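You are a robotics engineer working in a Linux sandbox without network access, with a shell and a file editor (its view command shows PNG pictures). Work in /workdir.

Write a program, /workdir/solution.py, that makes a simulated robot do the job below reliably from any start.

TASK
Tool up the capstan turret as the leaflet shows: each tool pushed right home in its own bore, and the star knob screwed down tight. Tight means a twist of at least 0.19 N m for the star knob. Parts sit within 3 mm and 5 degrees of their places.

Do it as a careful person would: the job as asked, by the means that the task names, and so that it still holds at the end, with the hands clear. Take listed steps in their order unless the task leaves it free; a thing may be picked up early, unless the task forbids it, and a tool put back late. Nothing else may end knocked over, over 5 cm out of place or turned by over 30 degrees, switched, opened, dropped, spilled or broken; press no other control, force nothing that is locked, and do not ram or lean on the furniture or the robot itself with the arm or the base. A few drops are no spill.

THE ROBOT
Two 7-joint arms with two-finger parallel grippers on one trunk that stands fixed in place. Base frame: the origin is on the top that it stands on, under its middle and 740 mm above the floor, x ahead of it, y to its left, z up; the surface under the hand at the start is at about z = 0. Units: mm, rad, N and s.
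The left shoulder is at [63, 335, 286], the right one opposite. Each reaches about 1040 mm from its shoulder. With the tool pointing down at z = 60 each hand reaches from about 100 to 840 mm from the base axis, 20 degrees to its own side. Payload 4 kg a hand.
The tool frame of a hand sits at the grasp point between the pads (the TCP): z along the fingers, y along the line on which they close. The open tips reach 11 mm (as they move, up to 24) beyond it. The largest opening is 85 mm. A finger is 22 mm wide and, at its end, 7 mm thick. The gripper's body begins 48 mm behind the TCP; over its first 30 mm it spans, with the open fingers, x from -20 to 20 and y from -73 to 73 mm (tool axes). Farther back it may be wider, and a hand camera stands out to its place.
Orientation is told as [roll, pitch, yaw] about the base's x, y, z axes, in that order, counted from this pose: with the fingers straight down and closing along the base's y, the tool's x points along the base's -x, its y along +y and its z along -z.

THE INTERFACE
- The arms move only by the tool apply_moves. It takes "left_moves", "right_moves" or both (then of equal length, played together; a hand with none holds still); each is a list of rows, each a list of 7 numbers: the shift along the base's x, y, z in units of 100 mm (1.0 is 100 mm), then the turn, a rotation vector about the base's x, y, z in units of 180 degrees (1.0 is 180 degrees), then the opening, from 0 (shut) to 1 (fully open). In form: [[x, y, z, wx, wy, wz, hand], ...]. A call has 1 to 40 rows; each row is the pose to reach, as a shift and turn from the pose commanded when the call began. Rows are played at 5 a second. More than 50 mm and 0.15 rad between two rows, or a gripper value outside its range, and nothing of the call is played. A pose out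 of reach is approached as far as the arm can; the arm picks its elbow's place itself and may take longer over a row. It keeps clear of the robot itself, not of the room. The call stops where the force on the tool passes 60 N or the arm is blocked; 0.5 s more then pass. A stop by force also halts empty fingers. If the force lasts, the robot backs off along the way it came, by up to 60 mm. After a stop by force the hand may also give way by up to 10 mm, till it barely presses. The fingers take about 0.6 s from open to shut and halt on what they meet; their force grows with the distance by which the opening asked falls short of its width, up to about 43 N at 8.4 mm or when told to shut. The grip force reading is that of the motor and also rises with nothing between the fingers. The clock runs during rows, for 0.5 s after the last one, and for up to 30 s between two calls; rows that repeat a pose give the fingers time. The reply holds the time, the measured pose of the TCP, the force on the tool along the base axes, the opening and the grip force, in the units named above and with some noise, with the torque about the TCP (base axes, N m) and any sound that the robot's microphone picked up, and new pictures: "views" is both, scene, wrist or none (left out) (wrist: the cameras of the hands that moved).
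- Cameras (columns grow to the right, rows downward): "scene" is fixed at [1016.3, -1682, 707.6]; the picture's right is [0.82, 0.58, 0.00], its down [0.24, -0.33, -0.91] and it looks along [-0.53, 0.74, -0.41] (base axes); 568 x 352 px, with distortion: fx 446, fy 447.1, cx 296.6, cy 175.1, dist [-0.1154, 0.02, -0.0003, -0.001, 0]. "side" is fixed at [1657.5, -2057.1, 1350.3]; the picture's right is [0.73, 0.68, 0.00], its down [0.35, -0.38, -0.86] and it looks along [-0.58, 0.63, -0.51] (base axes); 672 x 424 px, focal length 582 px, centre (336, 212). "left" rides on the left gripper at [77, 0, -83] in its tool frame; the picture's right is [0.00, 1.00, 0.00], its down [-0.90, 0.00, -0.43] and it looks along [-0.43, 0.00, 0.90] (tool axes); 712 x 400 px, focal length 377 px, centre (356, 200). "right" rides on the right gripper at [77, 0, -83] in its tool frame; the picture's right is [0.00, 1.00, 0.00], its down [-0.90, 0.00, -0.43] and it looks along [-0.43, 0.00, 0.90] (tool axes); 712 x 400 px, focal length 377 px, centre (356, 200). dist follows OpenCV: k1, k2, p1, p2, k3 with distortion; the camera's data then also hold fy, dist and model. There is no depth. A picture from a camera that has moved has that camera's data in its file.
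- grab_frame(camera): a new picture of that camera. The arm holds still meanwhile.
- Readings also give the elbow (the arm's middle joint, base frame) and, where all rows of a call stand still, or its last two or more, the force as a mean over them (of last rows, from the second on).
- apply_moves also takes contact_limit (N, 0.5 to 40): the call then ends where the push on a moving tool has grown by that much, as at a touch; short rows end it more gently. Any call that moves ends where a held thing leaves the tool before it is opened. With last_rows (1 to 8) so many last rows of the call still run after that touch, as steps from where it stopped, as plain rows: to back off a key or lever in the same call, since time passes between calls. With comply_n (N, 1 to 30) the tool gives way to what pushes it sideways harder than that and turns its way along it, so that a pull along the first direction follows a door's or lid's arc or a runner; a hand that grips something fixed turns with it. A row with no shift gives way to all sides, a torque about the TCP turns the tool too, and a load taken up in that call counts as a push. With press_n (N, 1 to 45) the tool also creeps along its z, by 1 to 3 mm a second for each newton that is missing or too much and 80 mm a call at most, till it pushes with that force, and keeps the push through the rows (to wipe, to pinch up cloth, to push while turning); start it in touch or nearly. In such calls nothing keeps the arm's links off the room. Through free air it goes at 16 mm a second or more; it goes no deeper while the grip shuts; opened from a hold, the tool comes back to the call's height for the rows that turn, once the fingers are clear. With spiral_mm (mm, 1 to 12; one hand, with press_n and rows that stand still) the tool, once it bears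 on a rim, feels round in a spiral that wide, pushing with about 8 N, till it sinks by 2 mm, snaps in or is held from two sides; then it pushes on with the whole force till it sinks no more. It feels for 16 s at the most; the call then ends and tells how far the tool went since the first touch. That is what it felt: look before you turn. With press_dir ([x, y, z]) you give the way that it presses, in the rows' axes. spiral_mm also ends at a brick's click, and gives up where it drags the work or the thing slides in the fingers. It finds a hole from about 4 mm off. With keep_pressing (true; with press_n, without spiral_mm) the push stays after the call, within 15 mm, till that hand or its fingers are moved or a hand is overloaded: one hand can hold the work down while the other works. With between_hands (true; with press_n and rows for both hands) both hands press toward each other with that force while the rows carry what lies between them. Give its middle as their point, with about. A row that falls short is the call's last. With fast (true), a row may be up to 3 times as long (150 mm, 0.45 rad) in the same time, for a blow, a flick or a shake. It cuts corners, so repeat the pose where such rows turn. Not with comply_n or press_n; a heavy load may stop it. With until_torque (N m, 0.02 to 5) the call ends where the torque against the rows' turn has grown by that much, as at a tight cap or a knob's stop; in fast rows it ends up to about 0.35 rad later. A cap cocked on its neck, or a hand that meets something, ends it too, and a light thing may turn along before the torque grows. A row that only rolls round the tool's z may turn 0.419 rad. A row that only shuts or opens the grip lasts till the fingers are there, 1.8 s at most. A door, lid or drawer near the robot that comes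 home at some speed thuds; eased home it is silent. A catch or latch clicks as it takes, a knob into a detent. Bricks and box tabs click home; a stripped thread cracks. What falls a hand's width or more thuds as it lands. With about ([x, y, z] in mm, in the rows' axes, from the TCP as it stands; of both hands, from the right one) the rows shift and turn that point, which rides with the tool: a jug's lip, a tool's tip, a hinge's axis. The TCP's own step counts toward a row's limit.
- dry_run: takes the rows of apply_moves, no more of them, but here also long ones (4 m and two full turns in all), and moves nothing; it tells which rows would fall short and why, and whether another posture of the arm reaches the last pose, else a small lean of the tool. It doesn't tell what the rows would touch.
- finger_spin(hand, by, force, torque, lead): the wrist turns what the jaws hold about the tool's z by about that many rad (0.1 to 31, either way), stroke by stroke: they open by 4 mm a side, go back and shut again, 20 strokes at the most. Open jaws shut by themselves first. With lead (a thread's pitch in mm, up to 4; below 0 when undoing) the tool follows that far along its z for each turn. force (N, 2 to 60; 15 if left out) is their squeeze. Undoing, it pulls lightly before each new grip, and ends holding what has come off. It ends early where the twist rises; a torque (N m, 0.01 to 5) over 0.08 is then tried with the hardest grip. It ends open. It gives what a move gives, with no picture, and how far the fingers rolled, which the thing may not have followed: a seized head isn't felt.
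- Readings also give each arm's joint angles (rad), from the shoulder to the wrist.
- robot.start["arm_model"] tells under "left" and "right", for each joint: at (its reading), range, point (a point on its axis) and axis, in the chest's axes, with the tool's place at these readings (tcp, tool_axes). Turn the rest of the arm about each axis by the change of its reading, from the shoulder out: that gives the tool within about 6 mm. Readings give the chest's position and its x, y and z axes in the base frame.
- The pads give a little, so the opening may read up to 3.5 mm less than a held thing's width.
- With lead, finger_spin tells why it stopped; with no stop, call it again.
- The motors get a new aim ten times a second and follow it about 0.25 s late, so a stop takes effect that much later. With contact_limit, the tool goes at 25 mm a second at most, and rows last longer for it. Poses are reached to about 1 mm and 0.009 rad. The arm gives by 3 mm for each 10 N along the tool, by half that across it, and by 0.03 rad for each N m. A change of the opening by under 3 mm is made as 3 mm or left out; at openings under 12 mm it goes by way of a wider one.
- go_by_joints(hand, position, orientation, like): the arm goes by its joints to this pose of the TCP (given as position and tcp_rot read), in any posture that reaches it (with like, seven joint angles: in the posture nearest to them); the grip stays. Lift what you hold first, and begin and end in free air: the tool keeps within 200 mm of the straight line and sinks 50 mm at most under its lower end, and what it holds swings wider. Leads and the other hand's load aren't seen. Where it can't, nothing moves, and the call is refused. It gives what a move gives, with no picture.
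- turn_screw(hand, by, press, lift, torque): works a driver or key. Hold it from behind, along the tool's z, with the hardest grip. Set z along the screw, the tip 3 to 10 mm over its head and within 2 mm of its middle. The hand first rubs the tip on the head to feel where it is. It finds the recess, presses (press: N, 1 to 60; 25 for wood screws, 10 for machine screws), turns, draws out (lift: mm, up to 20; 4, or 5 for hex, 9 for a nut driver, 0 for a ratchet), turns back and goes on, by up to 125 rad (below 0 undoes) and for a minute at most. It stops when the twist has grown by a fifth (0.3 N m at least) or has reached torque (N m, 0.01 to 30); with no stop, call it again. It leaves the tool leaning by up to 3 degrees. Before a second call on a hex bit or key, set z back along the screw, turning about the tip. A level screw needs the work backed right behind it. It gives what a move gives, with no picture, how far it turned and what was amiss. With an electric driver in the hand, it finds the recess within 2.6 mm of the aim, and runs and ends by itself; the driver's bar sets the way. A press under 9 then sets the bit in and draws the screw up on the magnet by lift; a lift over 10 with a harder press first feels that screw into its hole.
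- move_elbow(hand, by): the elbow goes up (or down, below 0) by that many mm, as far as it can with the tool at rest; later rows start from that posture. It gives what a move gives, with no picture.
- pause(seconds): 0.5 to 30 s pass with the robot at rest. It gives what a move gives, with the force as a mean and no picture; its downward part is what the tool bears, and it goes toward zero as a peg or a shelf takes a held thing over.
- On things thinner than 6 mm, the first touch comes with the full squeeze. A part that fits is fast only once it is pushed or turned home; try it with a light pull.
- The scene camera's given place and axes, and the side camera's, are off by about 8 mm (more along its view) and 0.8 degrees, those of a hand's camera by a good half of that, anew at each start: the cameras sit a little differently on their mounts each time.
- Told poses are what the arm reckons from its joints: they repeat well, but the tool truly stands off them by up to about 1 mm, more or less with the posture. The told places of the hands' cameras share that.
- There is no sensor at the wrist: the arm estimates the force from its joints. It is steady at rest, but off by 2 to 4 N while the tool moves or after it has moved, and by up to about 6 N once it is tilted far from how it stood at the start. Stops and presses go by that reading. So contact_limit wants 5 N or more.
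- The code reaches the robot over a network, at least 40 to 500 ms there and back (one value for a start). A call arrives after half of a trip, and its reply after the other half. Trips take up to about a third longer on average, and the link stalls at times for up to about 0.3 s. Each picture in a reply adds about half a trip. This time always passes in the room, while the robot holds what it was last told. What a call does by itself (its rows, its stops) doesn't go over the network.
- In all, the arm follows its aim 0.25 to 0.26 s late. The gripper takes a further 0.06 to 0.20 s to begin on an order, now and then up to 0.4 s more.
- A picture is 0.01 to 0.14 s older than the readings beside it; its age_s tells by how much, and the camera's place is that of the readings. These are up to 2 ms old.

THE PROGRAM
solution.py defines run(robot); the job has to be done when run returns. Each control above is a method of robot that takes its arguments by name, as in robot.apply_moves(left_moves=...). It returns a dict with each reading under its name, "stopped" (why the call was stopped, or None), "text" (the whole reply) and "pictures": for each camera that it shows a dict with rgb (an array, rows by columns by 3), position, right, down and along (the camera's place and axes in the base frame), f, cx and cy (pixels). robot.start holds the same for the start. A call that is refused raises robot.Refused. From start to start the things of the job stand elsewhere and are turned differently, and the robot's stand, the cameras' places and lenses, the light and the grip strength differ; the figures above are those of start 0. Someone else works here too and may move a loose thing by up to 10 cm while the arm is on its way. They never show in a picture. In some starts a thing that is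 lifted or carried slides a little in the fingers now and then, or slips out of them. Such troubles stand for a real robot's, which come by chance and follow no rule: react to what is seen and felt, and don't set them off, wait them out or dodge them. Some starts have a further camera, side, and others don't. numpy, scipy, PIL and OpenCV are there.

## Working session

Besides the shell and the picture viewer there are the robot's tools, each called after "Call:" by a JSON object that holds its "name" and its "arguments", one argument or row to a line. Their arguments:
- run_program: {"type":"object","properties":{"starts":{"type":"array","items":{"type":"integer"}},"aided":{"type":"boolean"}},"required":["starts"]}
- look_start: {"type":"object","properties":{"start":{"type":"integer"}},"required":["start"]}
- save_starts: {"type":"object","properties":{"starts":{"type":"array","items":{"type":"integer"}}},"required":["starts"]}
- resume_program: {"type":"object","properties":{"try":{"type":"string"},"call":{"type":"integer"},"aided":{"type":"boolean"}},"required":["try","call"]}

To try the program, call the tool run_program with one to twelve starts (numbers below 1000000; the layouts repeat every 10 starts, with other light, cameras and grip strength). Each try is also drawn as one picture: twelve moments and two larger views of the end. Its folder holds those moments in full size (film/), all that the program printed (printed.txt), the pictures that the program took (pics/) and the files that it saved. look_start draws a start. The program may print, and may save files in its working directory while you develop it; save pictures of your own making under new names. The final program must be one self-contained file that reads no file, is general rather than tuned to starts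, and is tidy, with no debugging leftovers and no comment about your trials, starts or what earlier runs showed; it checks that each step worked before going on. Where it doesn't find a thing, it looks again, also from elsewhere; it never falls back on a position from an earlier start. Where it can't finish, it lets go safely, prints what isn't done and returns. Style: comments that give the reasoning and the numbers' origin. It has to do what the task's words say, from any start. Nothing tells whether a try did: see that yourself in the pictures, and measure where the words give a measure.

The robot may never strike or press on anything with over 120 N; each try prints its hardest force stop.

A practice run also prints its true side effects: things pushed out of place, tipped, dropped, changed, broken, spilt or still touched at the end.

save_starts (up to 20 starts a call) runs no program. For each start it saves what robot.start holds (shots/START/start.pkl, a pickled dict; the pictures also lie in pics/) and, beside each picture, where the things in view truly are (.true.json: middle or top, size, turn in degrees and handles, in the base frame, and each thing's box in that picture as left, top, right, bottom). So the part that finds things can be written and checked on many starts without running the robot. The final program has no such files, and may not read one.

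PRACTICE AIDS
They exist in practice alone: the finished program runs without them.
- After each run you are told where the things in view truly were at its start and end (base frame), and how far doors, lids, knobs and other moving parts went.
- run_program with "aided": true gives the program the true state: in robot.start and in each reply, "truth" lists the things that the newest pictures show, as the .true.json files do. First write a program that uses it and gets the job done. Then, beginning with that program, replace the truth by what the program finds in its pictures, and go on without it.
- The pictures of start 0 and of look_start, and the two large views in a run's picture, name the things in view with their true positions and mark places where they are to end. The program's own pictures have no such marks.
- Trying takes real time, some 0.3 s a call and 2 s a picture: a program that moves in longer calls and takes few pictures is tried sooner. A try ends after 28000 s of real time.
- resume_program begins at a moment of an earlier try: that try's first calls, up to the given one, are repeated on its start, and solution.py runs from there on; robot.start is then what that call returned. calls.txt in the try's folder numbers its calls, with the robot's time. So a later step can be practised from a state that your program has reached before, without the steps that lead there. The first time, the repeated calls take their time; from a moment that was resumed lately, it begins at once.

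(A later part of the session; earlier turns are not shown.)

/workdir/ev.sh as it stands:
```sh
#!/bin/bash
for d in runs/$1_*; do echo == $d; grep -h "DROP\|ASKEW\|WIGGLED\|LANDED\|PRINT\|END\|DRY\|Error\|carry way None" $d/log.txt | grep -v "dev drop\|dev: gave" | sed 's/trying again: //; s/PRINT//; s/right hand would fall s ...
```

```bash
cd /workdir && ./ev.sh 022 | cut -c1-220 | head -150
```

```text
== runs/022_start29
 353.1 the countersink did not get to its place (: the held thing left the tool
 387.1 the fingers did not close on the countersink as they should
 428.4 carry way None None cpu 0.6
1443.7 all six tools are home and the star knob is tight
1443.7 END cpu 132 pics 101 calls 406
== runs/022_start30
 965.8 all six tools are home and the star knob is tight
 965.8 END cpu 87 pics 72 calls 253
== runs/022_start31
 581.1 the stock stop did not get to its place (: the held thing left the tool
1094.8 all six tools are home and the star knob is tight
1094.8 END cpu 93 pics 77 calls 273
== runs/022_start32
 904.4 all six tools are home and the star knob is tight
 904.4 END cpu 87 pics 69 calls 235
== runs/022_start33
 523.0 WIGGLED gap -0.5
1187.1 all six tools are home and the star knob is tight
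1187.1 END cpu 104 pics 81 calls 325
== runs/022_start34
 618.8 WIGGLED gap 1.7
 926.1 all six tools are home and the star knob is tight
 926.1 END cpu 87 pics 69 calls 238
```

```bash
cd /workdir && wc -l src/*.py && cat build.py && cat ev.sh lg.sh
```

```text
   168 src/a_head.py
    87 src/b_kin.py
   138 src/c_world.py
   169 src/d_hand.py
   162 src/e_camera.py
   376 src/f_vision.py
   369 src/g_scout.py
   267 src/h_plan.py
   177 src/i_hands.py
   333 src/j_job.py
  2246 total
import sys,glob
parts=[open(f).read() for f in sorted(glob.glob('/workdir/src/[a-z]_*.py'))]
extra=[open(f).read() for f in sys.argv[1:]]
open('/workdir/solution.py','w').write((''.join(parts)+'\n\n'.join(extra)).rstrip()+'\n')
#!/bin/bash
for d in runs/$1_*; do echo == $d; grep -h "DROP\|ASKEW\|WIGGLED\|LANDED\|PRINT\|END\|DRY\|Error\|carry way None" $d/log.txt | grep -v "dev drop\|dev: gave" | sed 's/trying again: //; s/PRINT//; s/right hand would fall short//; s/stopped in row [0-9]* (right hand)//; s/; the commanded pose.*//' | cut -c1-130 | awk '{k=$0; sub(/^ *[0-9.]+ +/,"",k); c[k]++; if(c[k]<2) print}' | tr -s ' '; done
#!/bin/bash
# brief log of a run
grep -v "pic [0-9]*$" $1/log.txt | grep -v "> \(aim_at\|let_go\|pick\|close_on\|inspect\|insert\|push_home\)\|< \(pick\|aim_at\|turret_in\)\|apply_moves {} .* w [0-9.]* |$" | sed 's/the force on the tool changed.*//; s/apply_moves//; s/contact_limit/cl/; s/ cpu [0-9.]*$//' | cut -c1-${2:-170}
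```

```bash
cd /workdir && python build.py && cat src/a_head.py src/b_kin.py src/c_world.py
```

```text
"""Tool up the capstan turret: six tools into their bores, then the star knob.

Units are mm, rad and N, in the robot's base frame unless said otherwise.
"""
from collections import namedtuple
from functools import cached_property

import cv2
import numpy as np
from scipy.ndimage import maximum_filter1d
from scipy.spatial.transform import Rotation

X, Y, Z = np.eye(3)

# ------------------------------------------------------------------ the parts
# All sizes are measured on the parts in close, calibrated pictures.

TURRET, KNOB, BOARD, LEAFLET = "turret", "star knob", "board", "leaflet"
OVERTURNED, UPENDED = "star knob on its back", "die holder on its face"

# The turret's frame: origin on the bench under the stud, x along the slide
# toward its brass plate.
HEX_FLAT, HEX_TOP = 50.0, 88.0  # half across the flats, and its height
HEX_EDGE = (49.7, 87.6)  # the same for the chamfered edge that shows in pictures
BORE_Z, STUD_R, STUD_TOP = 64.0, 6.0, 98.0
SLIDE = (-79.6, 129.2, 57.5, 25.0)  # from x, to x, half width, top
PLATE = (70.5, 125.9, 33.5, 29.5)
THREAD_PITCH = 2.0

# A tool is turned about one axis. s runs along it from the shoulder (the face
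# that meets the turret) toward the working end; all have the same shank and,
# just behind the shoulder, a coloured band that stands a little proud.
SHANK_LENGTH, SHANK_R, BAND, BAND_PROUD = 28.0, 7.9, (3.0, 15.2), 0.4
Tool = namedtuple("Tool", "bore colour radius body nose")
# bore: its number on the turret, as the leaflet has it. body: where the plain
# cylinder ends. nose: the pieces beyond that, as (s from, r from, s to, r to).
KNURLER = "knurling head"
TOOLS = {
    "stock stop": Tool(1, "red", 12.7, 40, [(40, 5.6, 54, 5.6), (54, 8.9, 62, 8.9)]),
    "countersink": Tool(2, "yellow", 13.5, 34, [(34, 4.7, 42, 4.7), (44, 10.5, 58, 1)]),
    "drill chuck": Tool(3, "blue", 16.5, 36, [(36, 15.7, 50, 6.7), (50, 2.7, 62, 1)]),
    "tap holder": Tool(4, "green", 14.5, 38, [(38, 9.3, 46, 9.3), (46, 3, 74, 3)]),
    KNURLER: Tool(5, "orange", 18.6, 31.7, []),
    "die holder": Tool(6, "white", 20.5, 30, [(30, 11.9, 34, 11.9)]),
}
# The knurler's two wheels sit at +-y of its frame; the leaflet shows them level.
WHEEL, WHEEL_OFFSET = (34.4, 7.0, 42.9, 7.0), 11.0

# The knob's frame: origin under its hub, z up, x through a hollow of the star.
KNOB_TOP, STAR_FOOT, HUB_R, STAR_FLATS = 26.0, 10.0, 13.0, 45.0
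# The star's radius waves six times round. Its side bulges as half an ellipse
# (out, up) about its middle height; its flat top is a little smaller.
STAR_MEAN, STAR_WAVE, STAR_MIDDLE, STAR_SIDE, STAR_TOP_SHARE = 23.3, 1.7, 18.0, (3.7, 8.0), 0.88
STAR_R = STAR_MEAN + STAR_WAVE

# A part that falls may stay upset: the knob on its back, the stubby die holder on its
# face. For each: what it then looks like, how much higher than usual an upright frame
# in it stands, and its own frame in that one.
FLIP = np.array([[1, 0, 0, 0], [0, -1, 0, 0], [0, 0, -1, KNOB_TOP], [0, 0, 0, 1]])
UPEND = np.array([[0, 0, 1, 0], [0, 1, 0, 0], [-1, 0, 0, 0], [0, 0, 0, 1]])
UPSETS = {KNOB: (OVERTURNED, 0.0, FLIP), "die holder": (UPENDED, 13.5, UPEND)}

BOARD_HALF, BOARD_TOP = (110.0, 140.0), 12.0
LEAFLET_HALF, LEAFLET_FOOT, LEAFLET_TOP, LEAFLET_LEAN = 210.0, 5.5, 265.0, 0.53


class Trouble(Exception):
    """A step did not work; the text says why."""


class Refusal(Trouble):
    """The robot has turned a call down, and nothing has moved."""


# ------------------------------------------------------------------- geometry

def unit(v):
    v = np.asarray(v, float)
    return v / np.linalg.norm(v, axis=-1, keepdims=True)


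def turn(vector):
    """Rotation matrices for rotation vectors of any leading shape."""
    vector = np.asarray(vector, float)
    flat = Rotation.from_rotvec(vector.reshape(-1, 3)).as_matrix()
    return flat.reshape(vector.shape[:-1] + (3, 3))


def about(axis, angle):
    """Rotation matrices about a unit axis, for angles of any shape."""
    k = np.cross(np.eye(3), axis)
    angle = np.asarray(angle, float)[..., None, None]
    return np.eye(3) + np.sin(angle) * k + (1 - np.cos(angle)) * (k @ k)


def heading(angle):
    """Level unit vectors at these angles from the x axis."""
    angle = np.asarray(angle, float)
    return np.stack([np.cos(angle), np.sin(angle), 0 * angle], -1)


def wrap(angle, period=2 * np.pi):
    return (angle + period / 2) % period - period / 2


def pose(position=(0, 0, 0), axes=np.eye(3)):
    """4 x 4 transforms from positions and axes (either may be a batch)."""
    position, axes = np.asarray(position, float), np.asarray(axes, float)
    shape = np.broadcast_shapes(position.shape[:-1], axes.shape[:-2])
    t = np.zeros(shape + (4, 4))
    t[..., :3, :3], t[..., :3, 3], t[..., 3, 3] = axes, position, 1
    return t


def inverse(t):
    back = np.swapaxes(t[..., :3, :3], -1, -2)
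    return pose(-(back @ t[..., :3, 3:])[..., 0], back)


def shifted(t, by):
    return pose(t[..., :3, 3] + by, t[..., :3, :3])


def nudged(t, by):
    """A frame shifted and turned a little along and about its own axes."""
    return t @ pose(by[:3], turn(by[3:]))


def grid(xs, ys, zs):
    return np.stack(np.meshgrid(xs, ys, zs), -1).reshape(-1, 3).astype(float)


def place(t, points):
    """Points (n x 3) given in the frames t, in the frame that t is given in."""
    return points @ np.swapaxes(t[..., :3, :3], -1, -2) + t[..., None, :3, 3]


def difference(a, b):
    """The shift and the rotation vector that lead from pose a to pose b."""
    spin = Rotation.from_matrix(b[:3, :3] @ a[:3, :3].T).as_rotvec()
    return b[:3, 3] - a[:3, 3], spin


def between(a, b, step, angle):
    """Poses on the straight way from a to b, no farther apart than given."""
    shift, spin = difference(a, b)
    n = int(max(np.linalg.norm(shift) / step, np.linalg.norm(spin) / angle)) + 1
    t = np.arange(1, n + 1)[:, None] / n
    return pose(a[:3, 3] + t * shift, turn(t * spin) @ a[:3, :3])


def through(way, step, angle):
    return np.concatenate([between(a, b, step, angle) for a, b in zip(way, way[1:])])


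def along(origin, axis):
    """The frame of a lying tool: x along its axis, y level."""
    side = unit(np.cross(Z, axis))
    return pose(origin, np.stack([unit(axis), side, np.cross(unit(axis), side)], -1))


def seat(turret, name):
    """The frame of this tool when it is home. The bores count clockwise, and
    bore 5 looks along the slide, toward the plate."""
    angle = (5 - TOOLS[name].bore) * np.pi / 3
    return turret @ pose(HEX_FLAT * heading(angle) + BORE_Z * Z, about(Z, angle))


# ----------------------------------------------------------------- kinematics

FINGERS_DOWN = np.diag([-1.0, 1.0, -1.0])  # the tool's axes at orientation zero
LENS = pose([77, 0, -83], np.stack([Y, -0.9023 * X - 0.4311 * Z, -0.4311 * X + 0.9023 * Z], -1))


class Kinematics:
    """One arm, from robot.start["arm_model"]: a ball shoulder, an elbow and a
    ball wrist, but for offsets of a few mm between the links."""

    SWIVELS = np.radians([0, -15, 15, -30, 30, -50, 50])  # 0: elbow straight up
    LIMIT_MARGIN = np.array([0.15, 0.15, 0.15, 0.04, 0.15, 0.08, 0.2])

    def __init__(self, model, chest):
        # Undo the readings: at all joints zero the arm stands straight up.
        t, points, axes = pose(chest), [], []
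        for point, axis, angle in zip(np.array(model["point"]), unit(model["axis"]), model["at"]):
            points.append(place(t, point[None])[0])
            axes.append(t[:3, :3] @ axis)
            back = about(axis, -angle)
            t = t @ pose(point - back @ point, back)
        tcp = t @ pose(model["tcp"], Rotation.from_matrix(np.transpose(model["tool_axes"])).as_matrix())
        side = unit(axes[1] * [1, 1, 0])
        self.axes = np.stack([np.cross(side, Z), side, Z], -1)
        self.signs = np.sign([a @ (side if i % 2 else Z) for i, a in enumerate(axes)])
        self.foot = points[0]
        self.links = np.diff(points + [tcp[:3, 3]], axis=0) @ self.axes
        self.tool = self.axes.T @ tcp[:3, :3]
        self.shoulder = np.array([*points[0][:2], points[1][2]])
        self.upper, self.fore, self.wrist = self.links[1:].reshape(3, 2, 3)[..., 2].sum(1)
        self.low, self.high = np.transpose(model["range"])

    def forward(self, q):
        """The tool's poses and the places of the seven joints."""
        axes, points = self.axes, [np.broadcast_to(self.foot, np.shape(q)[:-1] + (3,))]
        for i, angle in enumerate(np.moveaxis(q * self.signs, -1, 0)):
            axes = axes @ about(Y if i % 2 else Z, angle)
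            points.append(points[-1] + axes @ self.links[i])
        return pose(points[-1], axes @ self.tool), np.stack(points[:-1], -2)

    def _ideal(self, position, axes, swivel):
        """Closed-form angles of the arm without its offsets, and whether it reaches."""
        to_wrist = (position - self.wrist * axes[..., 2] - self.shoulder) @ self.axes
        reach, line = np.linalg.norm(to_wrist, axis=-1), unit(to_wrist)
        cos_elbow = (reach ** 2 - self.upper ** 2 - self.fore ** 2) / (2 * self.upper * self.fore)
        elbow = np.arccos(np.clip(cos_elbow, -1, 1))
        rise = np.arctan2(self.fore * np.sin(elbow), self.upper + self.fore * np.cos(elbow))[..., None]
        up = unit(Z - line * line[..., 2:])
        out = up * np.cos(swivel)[..., None] + np.cross(line, up) * np.sin(swivel)[..., None]
        upper, hinge = line * np.cos(rise) + out * np.sin(rise), np.cross(out, line)
        arm = np.stack([np.cross(hinge, upper), hinge, upper], -1)
        hand = np.swapaxes(arm @ about(Y, elbow), -1, -2) @ self.axes.T @ axes @ self.tool.T

        def euler(m):
            return [np.arctan2(m[..., 1, 2], m[..., 0, 2]), np.arccos(np.clip(m[..., 2, 2], -1, 1)),
                    np.arctan2(m[..., 2, 1], -m[..., 2, 0])]

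        angles = np.stack(euler(arm) + [elbow] + euler(hand), -1)
        # A ball joint has two solutions: take the one that twists its link least.
        for first, twist in ((0, 2), (4, 4)):
            other = angles[..., first:first + 3] * [1, -1, 1] + [np.pi, 0, np.pi]
            flip = np.abs(angles[..., twist, None]) > np.pi / 2
            angles[..., first:first + 3] = np.where(flip, wrap(other), angles[..., first:first + 3])
        return angles * self.signs, cos_elbow < 0.97  # not quite stretched

    def postures(self, poses):
        """For each pose and swivel: the joint angles, and a cost that grows
        toward the joints' ends and is infinite where the pose isn't reached."""
        wanted, axes = poses[..., None, :3, 3], poses[..., None, :3, :3]
        aim = wanted + np.zeros((len(self.SWIVELS), 3))
        for _ in range(3):  # aim off by what the offsets add
            q, reached = self._ideal(aim, axes, self.SWIVELS)
            miss = wanted - self.forward(q)[0][..., :3, 3]
            aim = aim + miss
        room = np.minimum(q - self.low, self.high - q) - self.LIMIT_MARGIN
        cost = (np.clip(1 - room / 0.35, 0, 1) ** 2).sum(-1) + self.SWIVELS ** 2
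        fine = reached & (room > 0).all(-1) & (np.linalg.norm(miss, axis=-1) < 6)
        return q, np.where(fine, cost, np.inf)

    def follow(self, paths):
        """As postures, for paths (..., steps, 4, 4) that are to be followed
        with one swivel and without a jump of any joint."""
        q, cost = self.postures(paths)
        jumps = (np.abs(np.diff(q, axis=-3)) > 1.3).any((-1, -3))
        return np.swapaxes(q, -2, -3), np.where(jumps, np.inf, cost.max(-2))


# ------------------------------------------------------------------ obstacles
# What stands still is made of boxes and rods, what moves of balls (x, y, z, r).

class Box:
    def __init__(self, frame, low, high):
        self.frame = frame @ pose((np.array(low) + high) / 2)
        self.half = (np.array(high, float) - low) / 2
        self.centre = self.frame[:3, 3]
        self.tall = self.centre[2] + np.abs(self.frame[2, :3]) @ self.half > 200

    def distance(self, points):
        d = np.abs((points - self.centre) @ self.frame[:3, :3]) - self.half
        return np.linalg.norm(np.maximum(d, 0), axis=-1) + np.minimum(d.max(-1), 0)


class Rod:
    def __init__(self, a, b, radius):
        self.centre, self.axis = np.add(a, b) / 2, unit(np.subtract(b, a))
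        self.half, self.radius = np.linalg.norm(np.subtract(b, a)) / 2, radius
        self.tall = max(a[2], b[2]) > 200

    def distance(self, points):
        v = points - self.centre
        s = v @ self.axis
        off = np.sqrt(np.maximum((v * v).sum(-1) - s * s, 0)) - self.radius
        end = np.abs(s) - self.half
        return np.hypot(np.maximum(off, 0), np.maximum(end, 0)) + np.minimum(np.maximum(off, end), 0)


def clearance(solids, frames, balls, enough=40.0):
    """For each frame, the least gap between the balls that ride with it and
    the solids. Gaps beyond `enough` aren't told apart."""
    points = place(frames, balls[:, :3])
    flat = points.reshape(-1, *points.shape[-2:])
    middle = flat.mean(1)
    extent = (np.linalg.norm(flat[0] - middle[0], axis=1) + balls[:, 3]).max()
    gap = np.full(len(flat), enough)
    for solid in solids:
        near = solid.distance(middle) < extent + enough
        if near.any():
            gap[near] = np.minimum(gap[near], (solid.distance(flat[near]) - balls[:, 3]).min(-1))
    return gap.reshape(points.shape[:-2])


def finger_tip(width):
    """How far the tips reach beyond the TCP: 11 mm open and 24 mm shut, on the
    arc of the fingers' 57 mm links."""
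    return 24 - 0.93 * (57 - np.sqrt(57 ** 2 - (width / 2 - 5) ** 2))


def hand_balls(width):
    """The hand at this opening, in its tool frame, as measured in pictures
    that the other hand took of it."""
    tip, balls = finger_tip(width), []
    for side in (-1, 1):
        # The pads are 22 x 38 mm and 7 mm thick; 8 mm up, their backs begin.
        for back, thick in ((1, 7), (5, 7), (10, 13), (17, 13), (24, 14), (31, 14), (38, 15)):
            balls += [(x, side * (width / 2 + y), tip - back, 1)
                      for x in (-10, -5, 0, 5, 10) for y in (1, thick - 1)]
        knuckle = np.array([width / 2 + 21, tip - 48])
        elbow = np.array([56 + 0.1 * width, -66 - 0.22 * width])
        for y, z in [*np.linspace(knuckle, elbow, 4), (width / 2 + 6, tip - 52)]:
            balls += [(x, side * y, z, 10) for x in (-8, 8)]
        balls += [(0, side * 22, -72, 22), (79, side * 9, -100, 20), (62, side * 25, -152, 24)]
    balls += [(0, 0, z, 40) for z in (-125, -160, -200, -240)]
    balls += [(-43, 0, -96, 20), (-43, 0, -112, 20), (52, 0, -117, 12)]
    return np.array(balls, float)


def profile(name):
    """All pieces of a tool as (s from, r from, s to, r to)."""
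    tool = TOOLS[name]
    wheels = [(32, 18, 46, 18)] if name == KNURLER else []
    return [(-SHANK_LENGTH, SHANK_R, 0, SHANK_R), (0, tool.radius, tool.body, tool.radius),
            *tool.nose, *wheels]


def middle(name, frame):
    return place(frame, (9 * X if name in TOOLS else STAR_MIDDLE * Z)[None])[0]


def upset(name, frames):
    return np.all(frames[..., 2, 0] < -0.9 if name in TOOLS else frames[..., 2, 2] < 0)


def part_solids(name, frame):
    if name == KNOB:
        return [Rod(*place(frame, np.outer(z, Z)), r)
                for z, r in (((0, STAR_FOOT), HUB_R), ((STAR_FOOT, KNOB_TOP), STAR_R))]
    return [Rod(*place(frame, np.outer((s0, s1), X)), max(r0, r1)) for s0, r0, s1, r1 in profile(name)]


def part_balls(name):
    """A carried part in its own frame: rings of points round its pieces."""
    ring = heading(np.arange(12) * np.pi / 6)
    if name == KNOB:
        points = [ring * r + z * Z for z, r in ((0, HUB_R), (STAR_FOOT, STAR_R), (KNOB_TOP, STAR_R))]
    else:
        points = [np.roll(ring, 1, axis=1) * r + s * X for s0, r0, s1, r1 in profile(name)
                  for s, r in np.linspace((s0, r0), (s1, r1), 3)]
    return np.pad(np.vstack(points), ((0, 0), (0, 1)))


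def carried(balls, frame):
    """Balls of a part that sits at this frame in the hand, in the tool frame."""
    return np.column_stack([place(frame, balls[:, :3]), balls[:, 3]])


def turret_solids(turret):
    corner = HEX_FLAT * np.tan(np.pi / 6)
    solids = [Box(turret @ pose(axes=about(Z, k * np.pi / 3)),
                  (-HEX_FLAT, -corner, 0), (HEX_FLAT, corner, HEX_TOP)) for k in range(3)]
    solids += [Box(turret, (x0, -half, 0), (x1, half, top)) for x0, x1, half, top in (SLIDE, PLATE)]
    return solids + [Rod(*place(turret, np.outer((HEX_TOP, STUD_TOP), Z)), STUD_R)]


def leaflet_solid(leaflet):
    """The leaflet's frame is at the middle of its foot, x toward the reader."""
    slant = LEAFLET_TOP / np.cos(LEAFLET_LEAN)
    return Box(leaflet @ pose(LEAFLET_FOOT * Z, about(Y, -LEAFLET_LEAN)),
               (-150, -LEAFLET_HALF, -50), (0, LEAFLET_HALF, slant))


BENCH = Box(pose(), (-2000, -2000, -500), (2000, 2000, 0))
# The robot's own camera mast, and all behind it that no link needs to go into.
TRUNK = [Rod((0, 0, 0), (0, 0, 75), 50), Box(pose(), (-115, -30, 70), (80, 30, 110)),
         Rod((-25, 0, 150), (-170, 0, 1000), 55), Box(pose(), (-600, -2000, 0), (-230, 2000, 2000))]
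LINK_R = 48.0


def arm_balls(joints):
    """Balls along upper arm and forearm, from the places of the joints."""
    t = np.linspace(0, 1, 7)[:, None]
    links = [joints[..., a, None, :] * (1 - t) + joints[..., b, None, :] * t
             for a, b in ((2, 3), (3, 5), (5, 6))]
    return np.concatenate(links, -2)
```

```bash
cd /workdir && cat src/d_hand.py src/e_camera.py
```

```text
# --------------------------------------------------------------------- motion

OPEN = 85.0


class Arm:
    """One arm with its hand: what it was told, what it reads, and its moves."""

    def __init__(self, robot, side):
        self.robot, self.side, self.reply = robot, side, robot.start
        self.model = Kinematics(robot.start["arm_model"][side], robot.start["chest position"])
        self.column = Rod(self.model.shoulder * [1, 1, 0], self.model.shoulder + 50 * Z, LINK_R)
        self.aim, self.opening = self.pose, min(self.width, OPEN)
        self.barred = []  # poses that have turned out not to be usable

    def reading(self, name):
        return np.array(self.reply[f"{self.side}_{name}"], float)

    @property
    def pose(self):
        spin = Rotation.from_euler("xyz", self.reading("tcp_rot")).as_matrix()
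        return pose(self.reading("position"), spin @ FINGERS_DOWN)

    @property
    def joints(self):
        return self.reading("joint angles")

    @property
    def width(self):
        return float(self.reading("grip_width"))

    def solids(self):
        """This arm as an obstacle to the other one."""
        tcp, joints = self.model.forward(self.joints)
        tip = place(tcp, 24 * Z[None])[0]
        return [self.column, Rod(joints[1], joints[3], LINK_R), Rod(joints[3], joints[5], LINK_R),
                Rod(joints[5], tip, 100)]

    def rows(self, poses):
        rows, before = [], 0 * Z
        for t in poses:
            shift, spin = difference(self.aim, t)
            if np.linalg.norm(spin - before) > np.pi:  # past half a turn: keep on the same way round
                spin -= 2 * np.pi * unit(spin)
            rows.append([*(shift / 100).tolist(), *(spin / np.pi).tolist(), float(self.opening / OPEN)])
            before = spin
        return rows

    def call(self, control, **arguments):
        """Use a control after which the arm's own command is not known."""
        try:
            self.reply = getattr(self.robot, control)(**arguments)
        except self.robot.Refused as why:
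            raise Refusal(f"{control} was refused ({why})") from why
        self.aim = self.pose
        return self.reply

    def reaches(self, path):
        try:
            reply = self.robot.dry_run(**{self.side + "_moves": self.rows(path)})
        except self.robot.Refused:  # too long a way
            return False
        return "would fall short" not in reply["text"]

    def move(self, way, step=25.0, rest=0, **options):
        """Go straight to a pose or through several, `step` mm to a row, and
        stay `rest` rows. Returns why the arm stopped early, if it did."""
        way = [self.aim, *np.reshape(way, (-1, 4, 4))]
        poses = [*through(way, step, min(0.12, step / 100)), *way[-1:] * rest]
        for first in range(0, len(poses), 26):  # so many rows turn by less than half a turn
            part = poses[first:first + 26]
            self.call("apply_moves", **{self.side + "_moves": self.rows(part)}, **options)
            if self.reply["stopped"] or "press_n" in options:
                return self.reply["stopped"]
            self.aim = part[-1]
        return None

    def reach(self, goal, step=25.0):
        """A move through free air that has to arrive."""
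        for _ in range(2):  # the command may be some mm off the reading after a touch
            stopped = self.move(goal, step)
            shift, spin = difference(self.pose, goal)
            if stopped:
                break
            if np.linalg.norm(shift) < 2.5 and np.linalg.norm(spin) < 0.03:
                return
            self.aim = self.pose
        raise Trouble(f"the hand did not get where it should ({stopped or 'out of reach'})")

    def settle(self, goal):
        """Reach a pose, then take out what the readings show to be left."""
        for _ in range(3):
            self.reach(goal)
            self.aim = self.pose
            shift, spin = difference(self.aim, goal)
            if np.linalg.norm(shift) < 0.3 and np.linalg.norm(spin) < 0.003:
                break

    def grip(self, opening):
        self.opening = float(np.clip(opening, 0, OPEN))
        self.move(self.aim)

    def _gap(self, a, b, solids, balls):
        """The least gap along the straight way between two postures."""
        q = np.linspace(a, b, int(np.abs(b - a).max() / 0.06) + 2)
        tcp, joints = self.model.forward(q)
        links = min(solid.distance(arm_balls(joints)).min() for solid in solids) - LINK_R
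        return min(links, clearance(solids + [self.column], tcp, balls).min())

    def route(self, goal, solids, balls):
        """Postures that lead to the goal, straight if that is clear, else over
        postures in the free space before the shoulder."""
        start = self.joints
        # The ends themselves may lie closer to things than the way should.
        need = min(25.0, *(self._gap(q, q, solids, balls) - 6 for q in (start, goal)))
        if self._gap(start, goal, solids, balls) >= need:
            return [goal]
        for share in (0.35, 0.7, 1.0):
            # Joints 2 to 6 of a hand that hangs 400 mm out and 330 mm up.
            raised = np.array([0, 0.27, 0, 1.5, 0, 1.37, 0]) * self.model.signs
            blend = np.array([0, 1, 1, 1, 1, 1, 0]) * share
            a, b = (q + blend * (raised - q) for q in (start, goal))
            for way in ([(a + b) / 2], [a, b]):
                way = [start, *way, goal]
                if all(self._gap(p, q, solids, balls) >= need for p, q in zip(way, way[1:])):
                    return way[1:]
        return None

    def travel(self, posture, goal, solids, balls):
        """Go to the pose `goal` in this posture, in short legs that keep the arm
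        close to the way that was checked. False where there is no way."""
        route, way = self.route(posture, solids, balls), [self.joints]
        for q in route or []:
            legs = int(np.abs((q - way[-1]) / [0.8, 0.5, 0.8, 0.8, 1.0, 1.0, 3.2]).max()) + 1
            way += list(np.linspace(way[-1], q, legs + 1)[1:])
        for q in way[1:]:
            t = goal if q is way[-1] else self.model.forward(q)[0]
            angles = Rotation.from_matrix(t[:3, :3] @ FINGERS_DOWN).as_euler("xyz")
            try:
                self.call("go_by_joints", hand=self.side, position=t[:3, 3].tolist(),
                          orientation=angles.tolist(), like=q.tolist())
            except Refusal:  # the robot is warier of itself than this model
                return False
            if self.reply["stopped"]:
                raise Trouble(f"the arm stopped on its way ({self.reply['stopped']})")
        return route is not None

    def rate(self, paths, solids, balls, need):
        """For paths of poses (n, steps, 4, 4): a cost, infinite where the arm
        can't follow or comes within `need` mm of a solid, and the first posture."""
        q, cost = self.model.follow(paths)
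        for barred in self.barred:
            off = paths[:, 0, :3] - barred[:3]
            close = np.linalg.norm(off[..., 3], axis=1) < 25
            cost[close & (np.linalg.norm(off[..., :3], axis=(1, 2)) < 0.2)] = np.inf
        tall = [solid for solid in solids if solid.tall]
        some = np.flatnonzero(np.isfinite(cost).any(1))
        if len(some):
            gap = clearance(solids + [self.column], paths[some], balls).min(1)
            cost[some] += np.where(gap >= need, 12 / (np.maximum(gap, need) + 4), np.inf)[:, None]
        fine = np.isfinite(cost)
        if fine.any():
            links = arm_balls(self.model.forward(q[fine][:, [0, -1]])[1])
            gap = np.min([solid.distance(links).min((-1, -2)) for solid in tall], 0) - LINK_R
            cost[fine] += np.where(gap > 10, 12 / np.maximum(gap, 10), np.inf)
        best = np.arange(len(cost)), cost.argmin(1)
        return cost[best], q[best][:, 0]


# ------------------------------------------------------------------- pictures

class Camera:
    """The hand's camera. It sits some mm off its told place, anew at each
    start; `mount` is that shift and turn, in the camera's own axes."""

    def __init__(self, data):
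        self.f, self.centre = data["f"], np.array([data["cx"], data["cy"]]) - 0.5
        self.size = np.array(data["rgb"].shape[1::-1])
        self.mount = np.zeros(6)
        self.cast = self.level = None  # the bench's hue and brightness, as last seen

    def pixels(self, local):
        return local[..., :2] / np.maximum(local[..., 2:], 1) * self.f + self.centre

    def shows(self, pixels, border=4):
        """Inside the picture, and not where the open fingers reach into its lowest part."""
        u, v = np.moveaxis(pixels / self.size, -1, 0)
        inside = ((pixels > border) & (pixels < self.size - border)).all(-1)
        return inside & ((v < 0.63) | (np.abs(u - 0.5) < 0.1))


def soft(x):
    return 0.5 + 0.5 * np.tanh(x)


# Hues as (log red/green, log blue/green), counted from the bench's hue, which takes
# out the colour cast. Each lies along a line, from where it shines to where it
# is deepest, and has a spread about that.
HUES = {"bench": ((0, 0), (0, -0.02), 0.05), "grey": ((0.16, 0.03), (0.13, 0.09), 0.06),
        "wood": ((0.31, -0.16), (0.36, -0.24), 0.07), "red": ((0.9, 0.08), (1.3, -0.03), 0.16),
        "yellow": ((0.26, -0.7), (0.36, -1.4), 0.13), "blue": ((-0.13, 0.55), (-0.35, 0.7), 0.15),
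        "green": ((-0.42, -0.3), (-0.73, -0.48), 0.12), "orange": ((0.63, -0.35), (0.86, -0.95), 0.11)}


def odds_of(hues, first, last, spread):
    hues, line = hues - np.float32(first), np.float32(last) - np.float32(first)
    off = hues - np.clip(hues @ line / (line @ line), 0, 1)[..., None] * line
    return 1 / (1 + (off ** 2).sum(-1) / spread ** 2) ** 3


class Picture:
    def __init__(self, data, camera, screens):
        self.camera, self.rgb = camera, data["rgb"]
        self.told = pose(data["position"], turn(Rotation.from_matrix(
            np.transpose([data["right"], data["down"], data["along"]])).as_rotvec()))
        rgb = cv2.GaussianBlur(self.rgb.astype(np.float32), (0, 0), 0.9)
        log = np.log(rgb + 12)  # the offset keeps the grain of black things from showing as hue
        hue, bright = log[..., [0, 2]] - log[..., 1:2], rgb.mean(-1)
        if camera.cast is None:  # the bench is the greenest large thing in an overview
            camera.cast = np.median(hue[hue[..., 0] < np.percentile(hue[..., 0], 15)], axis=0)
        for _ in range(2):
            bench = np.linalg.norm(hue - camera.cast, axis=-1) < 0.07
            if bench.mean() > 0.04 or camera.level is None:
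                camera.cast, camera.level = np.median(hue[bench], axis=0), np.median(bright[bench])
        odds = {name: odds_of(hue - camera.cast, *line) for name, line in HUES.items()}
        total, bright = sum(odds.values()), bright / camera.level
        kinds = {name: value / total for name, value in odds.items()}
        grey = np.maximum(kinds["grey"], soft((0.35 - bright) / 0.08))  # black has no hue
        kinds |= {"grey": grey, "plain": kinds["grey"] + kinds["wood"],
                  "ground": np.minimum(kinds["bench"] + kinds["wood"], 1 - grey),
                  "brass": kinds["yellow"] + kinds["orange"] + kinds["wood"],
                  "wood": kinds["wood"] * soft((bright - 0.85) / 0.15),
                  "white": grey * soft((bright - 1.15) / 0.2),
                  "light": grey * soft((bright - 0.7) / 0.2),
                  "dark": grey * soft((1.0 - bright) / 0.25)}
        self.kinds = {name: np.uint8(255 * value) for name, value in kinds.items()}
        # For edges, hue counts double: steel on the bench hardly differs in brightness.
        self.tone = (2 * rgb - rgb.mean(-1, keepdims=True)) / np.float32(camera.level)
        self.open = np.ones(camera.size[::-1] // 8 + 1, bool)
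        self.screen(screens)

    def screen(self, solids):
        """Leave out, in blocks of 8 pixels, where these tall things hide the bench."""
        v, u = np.indices(self.open.shape) * 8 + 3.5
        rays = np.dstack([(np.dstack([u, v]) - self.camera.centre) / self.camera.f, u * 0 + 1])
        frame = self.frame()
        rays = rays @ frame[:3, :3].T
        ground = frame[:3, 3] + rays * frame[2, 3] / np.maximum(-rays[..., 2:], 0.1)
        self.open &= in_sight(frame[:3, 3], ground, solids, np.arange(10, 500, 30))

    def shows(self, pixels):
        u, v = np.moveaxis(np.clip(pixels, 0, self.camera.size - 1).astype(int), -1, 0)
        return self.camera.shows(pixels) & self.open[v // 8, u // 8]

    def frame(self, mount=None):
        return nudged(self.told, self.camera.mount if mount is None else mount)

    def pixels(self, points, mount=None):
        frame = self.frame(mount)
        return self.camera.pixels((points - frame[:3, 3]) @ frame[:3, :3])

    def sample(self, kind, points):
        """How much each point looks like this kind of surface, and whether it is in view."""
        pixels = self.pixels(points)
        u, v = np.moveaxis(np.clip(np.rint(pixels), 0, self.camera.size - 1).astype(int), -1, 0)
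        return self.kinds[kind][v, u] / np.float32(255), self.shows(pixels)

    @cached_property
    def edge_maps(self):
        """For 12 directions of the normal, how clear an edge lies near each pixel (0 to 255)."""
        across, down = (cv2.Sobel(self.tone, cv2.CV_32F, *order, scale=1 / 8) for order in ((1, 0), (0, 1)))
        xx, xy, yy = ((a * b).sum(-1) for a, b in ((across, across), (across, down), (down, down)))
        faint, maps = (0.06 * (np.linalg.norm(self.tone, axis=-1) + 0.5)) ** 2, []
        for c, s, _ in heading(np.arange(12) * np.pi / 12).astype(np.float32):
            square = np.maximum(c * c * xx + 2 * c * s * xy + s * s * yy, 0)
            square = np.maximum(4 * square - 3 * (xx + yy), 0)  # nothing beyond 30 degrees off
            maps.append(np.uint8(255 * cv2.GaussianBlur(square / (square + faint), (0, 0), 1.0)))
        return np.stack(maps)

    def edginess(self, pixels, normals):
        u, v = np.moveaxis(np.clip(np.rint(pixels), 0, self.camera.size - 1).astype(int), -1, 0)
        direction = np.rint(np.arctan2(normals[:, 1], normals[:, 0]) * 12 / np.pi).astype(int) % 12
        return self.edge_maps[direction, v, u] / 255

    def edges(self, pixels, normals, reach):
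        """How far along each normal the likeliest edge lies, and how clear it is (0 to 1)."""
        t = np.arange(-reach - 1.5, reach + 1.6, 0.25)
        line = 0
        for aside in (-1.5, 0, 1.5):  # three lines side by side, against the grain
            at = np.float32((pixels + aside * normals[:, ::-1] * [1, -1])[:, None]
                            + t[:, None] * normals[:, None])
            line = line + cv2.remap(self.tone, at[..., 0], at[..., 1], cv2.INTER_CUBIC,
                                    borderMode=cv2.BORDER_REPLICATE) / 3
        slope = np.linalg.norm(line[:, 4:] - line[:, :-4], axis=-1)
        before, at, after, t = slope[:, :-4], slope[:, 2:-2], slope[:, 4:], t[4:-4]
        clear = at ** 2 / (at ** 2 + (0.06 * (np.linalg.norm(line[:, 4:-4], axis=-1) + 0.5)) ** 2)
        clear *= (at >= slope[:, 1:-3]) & (at >= slope[:, 3:-1])
        best = np.arange(len(at)), np.argmax(clear * at ** 0.3 * np.exp(-0.5 * (t / reach) ** 2), 1)
        peak = (before - after)[best] / np.minimum((before - 2 * at + after)[best], -1e-6)
        return t[best[1]] + np.clip(peak, -1, 1) / 4, clear[best]


def in_sight(eyes, points, solids, steps=(25, 45, 70, 100, 140, 180, 230, 280)):
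    """Whether the lines from the points to the eyes pass all the solids."""
    way = eyes - points
    length = np.linalg.norm(way, axis=-1, keepdims=True)
    free = np.ones(way.shape[:-1], bool)
    for step in steps:
        on_line = points + way * np.minimum(step / length, 1)
        for solid in solids:
            free &= solid.distance(on_line) > -0.1
    return free


def vantages(camera, target, distance):
    """Hand poses that have the target well in the picture, from all sides."""
    ring = heading(np.arange(8) * np.pi / 4)
    sides = unit(np.vstack([Z, Z + 0.27 * ring, Z + 0.58 * ring, Z + ring]))
    leans = turn(0.35 * np.array([0 * X, X, -X, Y, -Y]))
    axes = (about(Z, np.arange(12) * np.pi / 6)[:, None] @ FINGERS_DOWN @ leans).reshape(-1, 3, 3)
    hands = pose(target + distance * sides[:, None] - axes @ LENS[:3, 3], axes).reshape(-1, 4, 4)
    u, v = (camera.pixels(place(inverse(hands @ LENS), target[None])[:, 0]) / camera.size).T
    return hands[(np.abs(u - 0.5) < 0.3) & (np.abs(v - 0.36) < 0.11)]


def lookouts():
    """Hand poses for an overview, higher than the leaflet."""
    spots = grid([200, 330, 460], np.arange(-950, 1, 135), 330)[:, None]
    return pose(spots, about(Z, np.arange(8) * np.pi / 4) @ FINGERS_DOWN).reshape(-1, 4, 4)
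```

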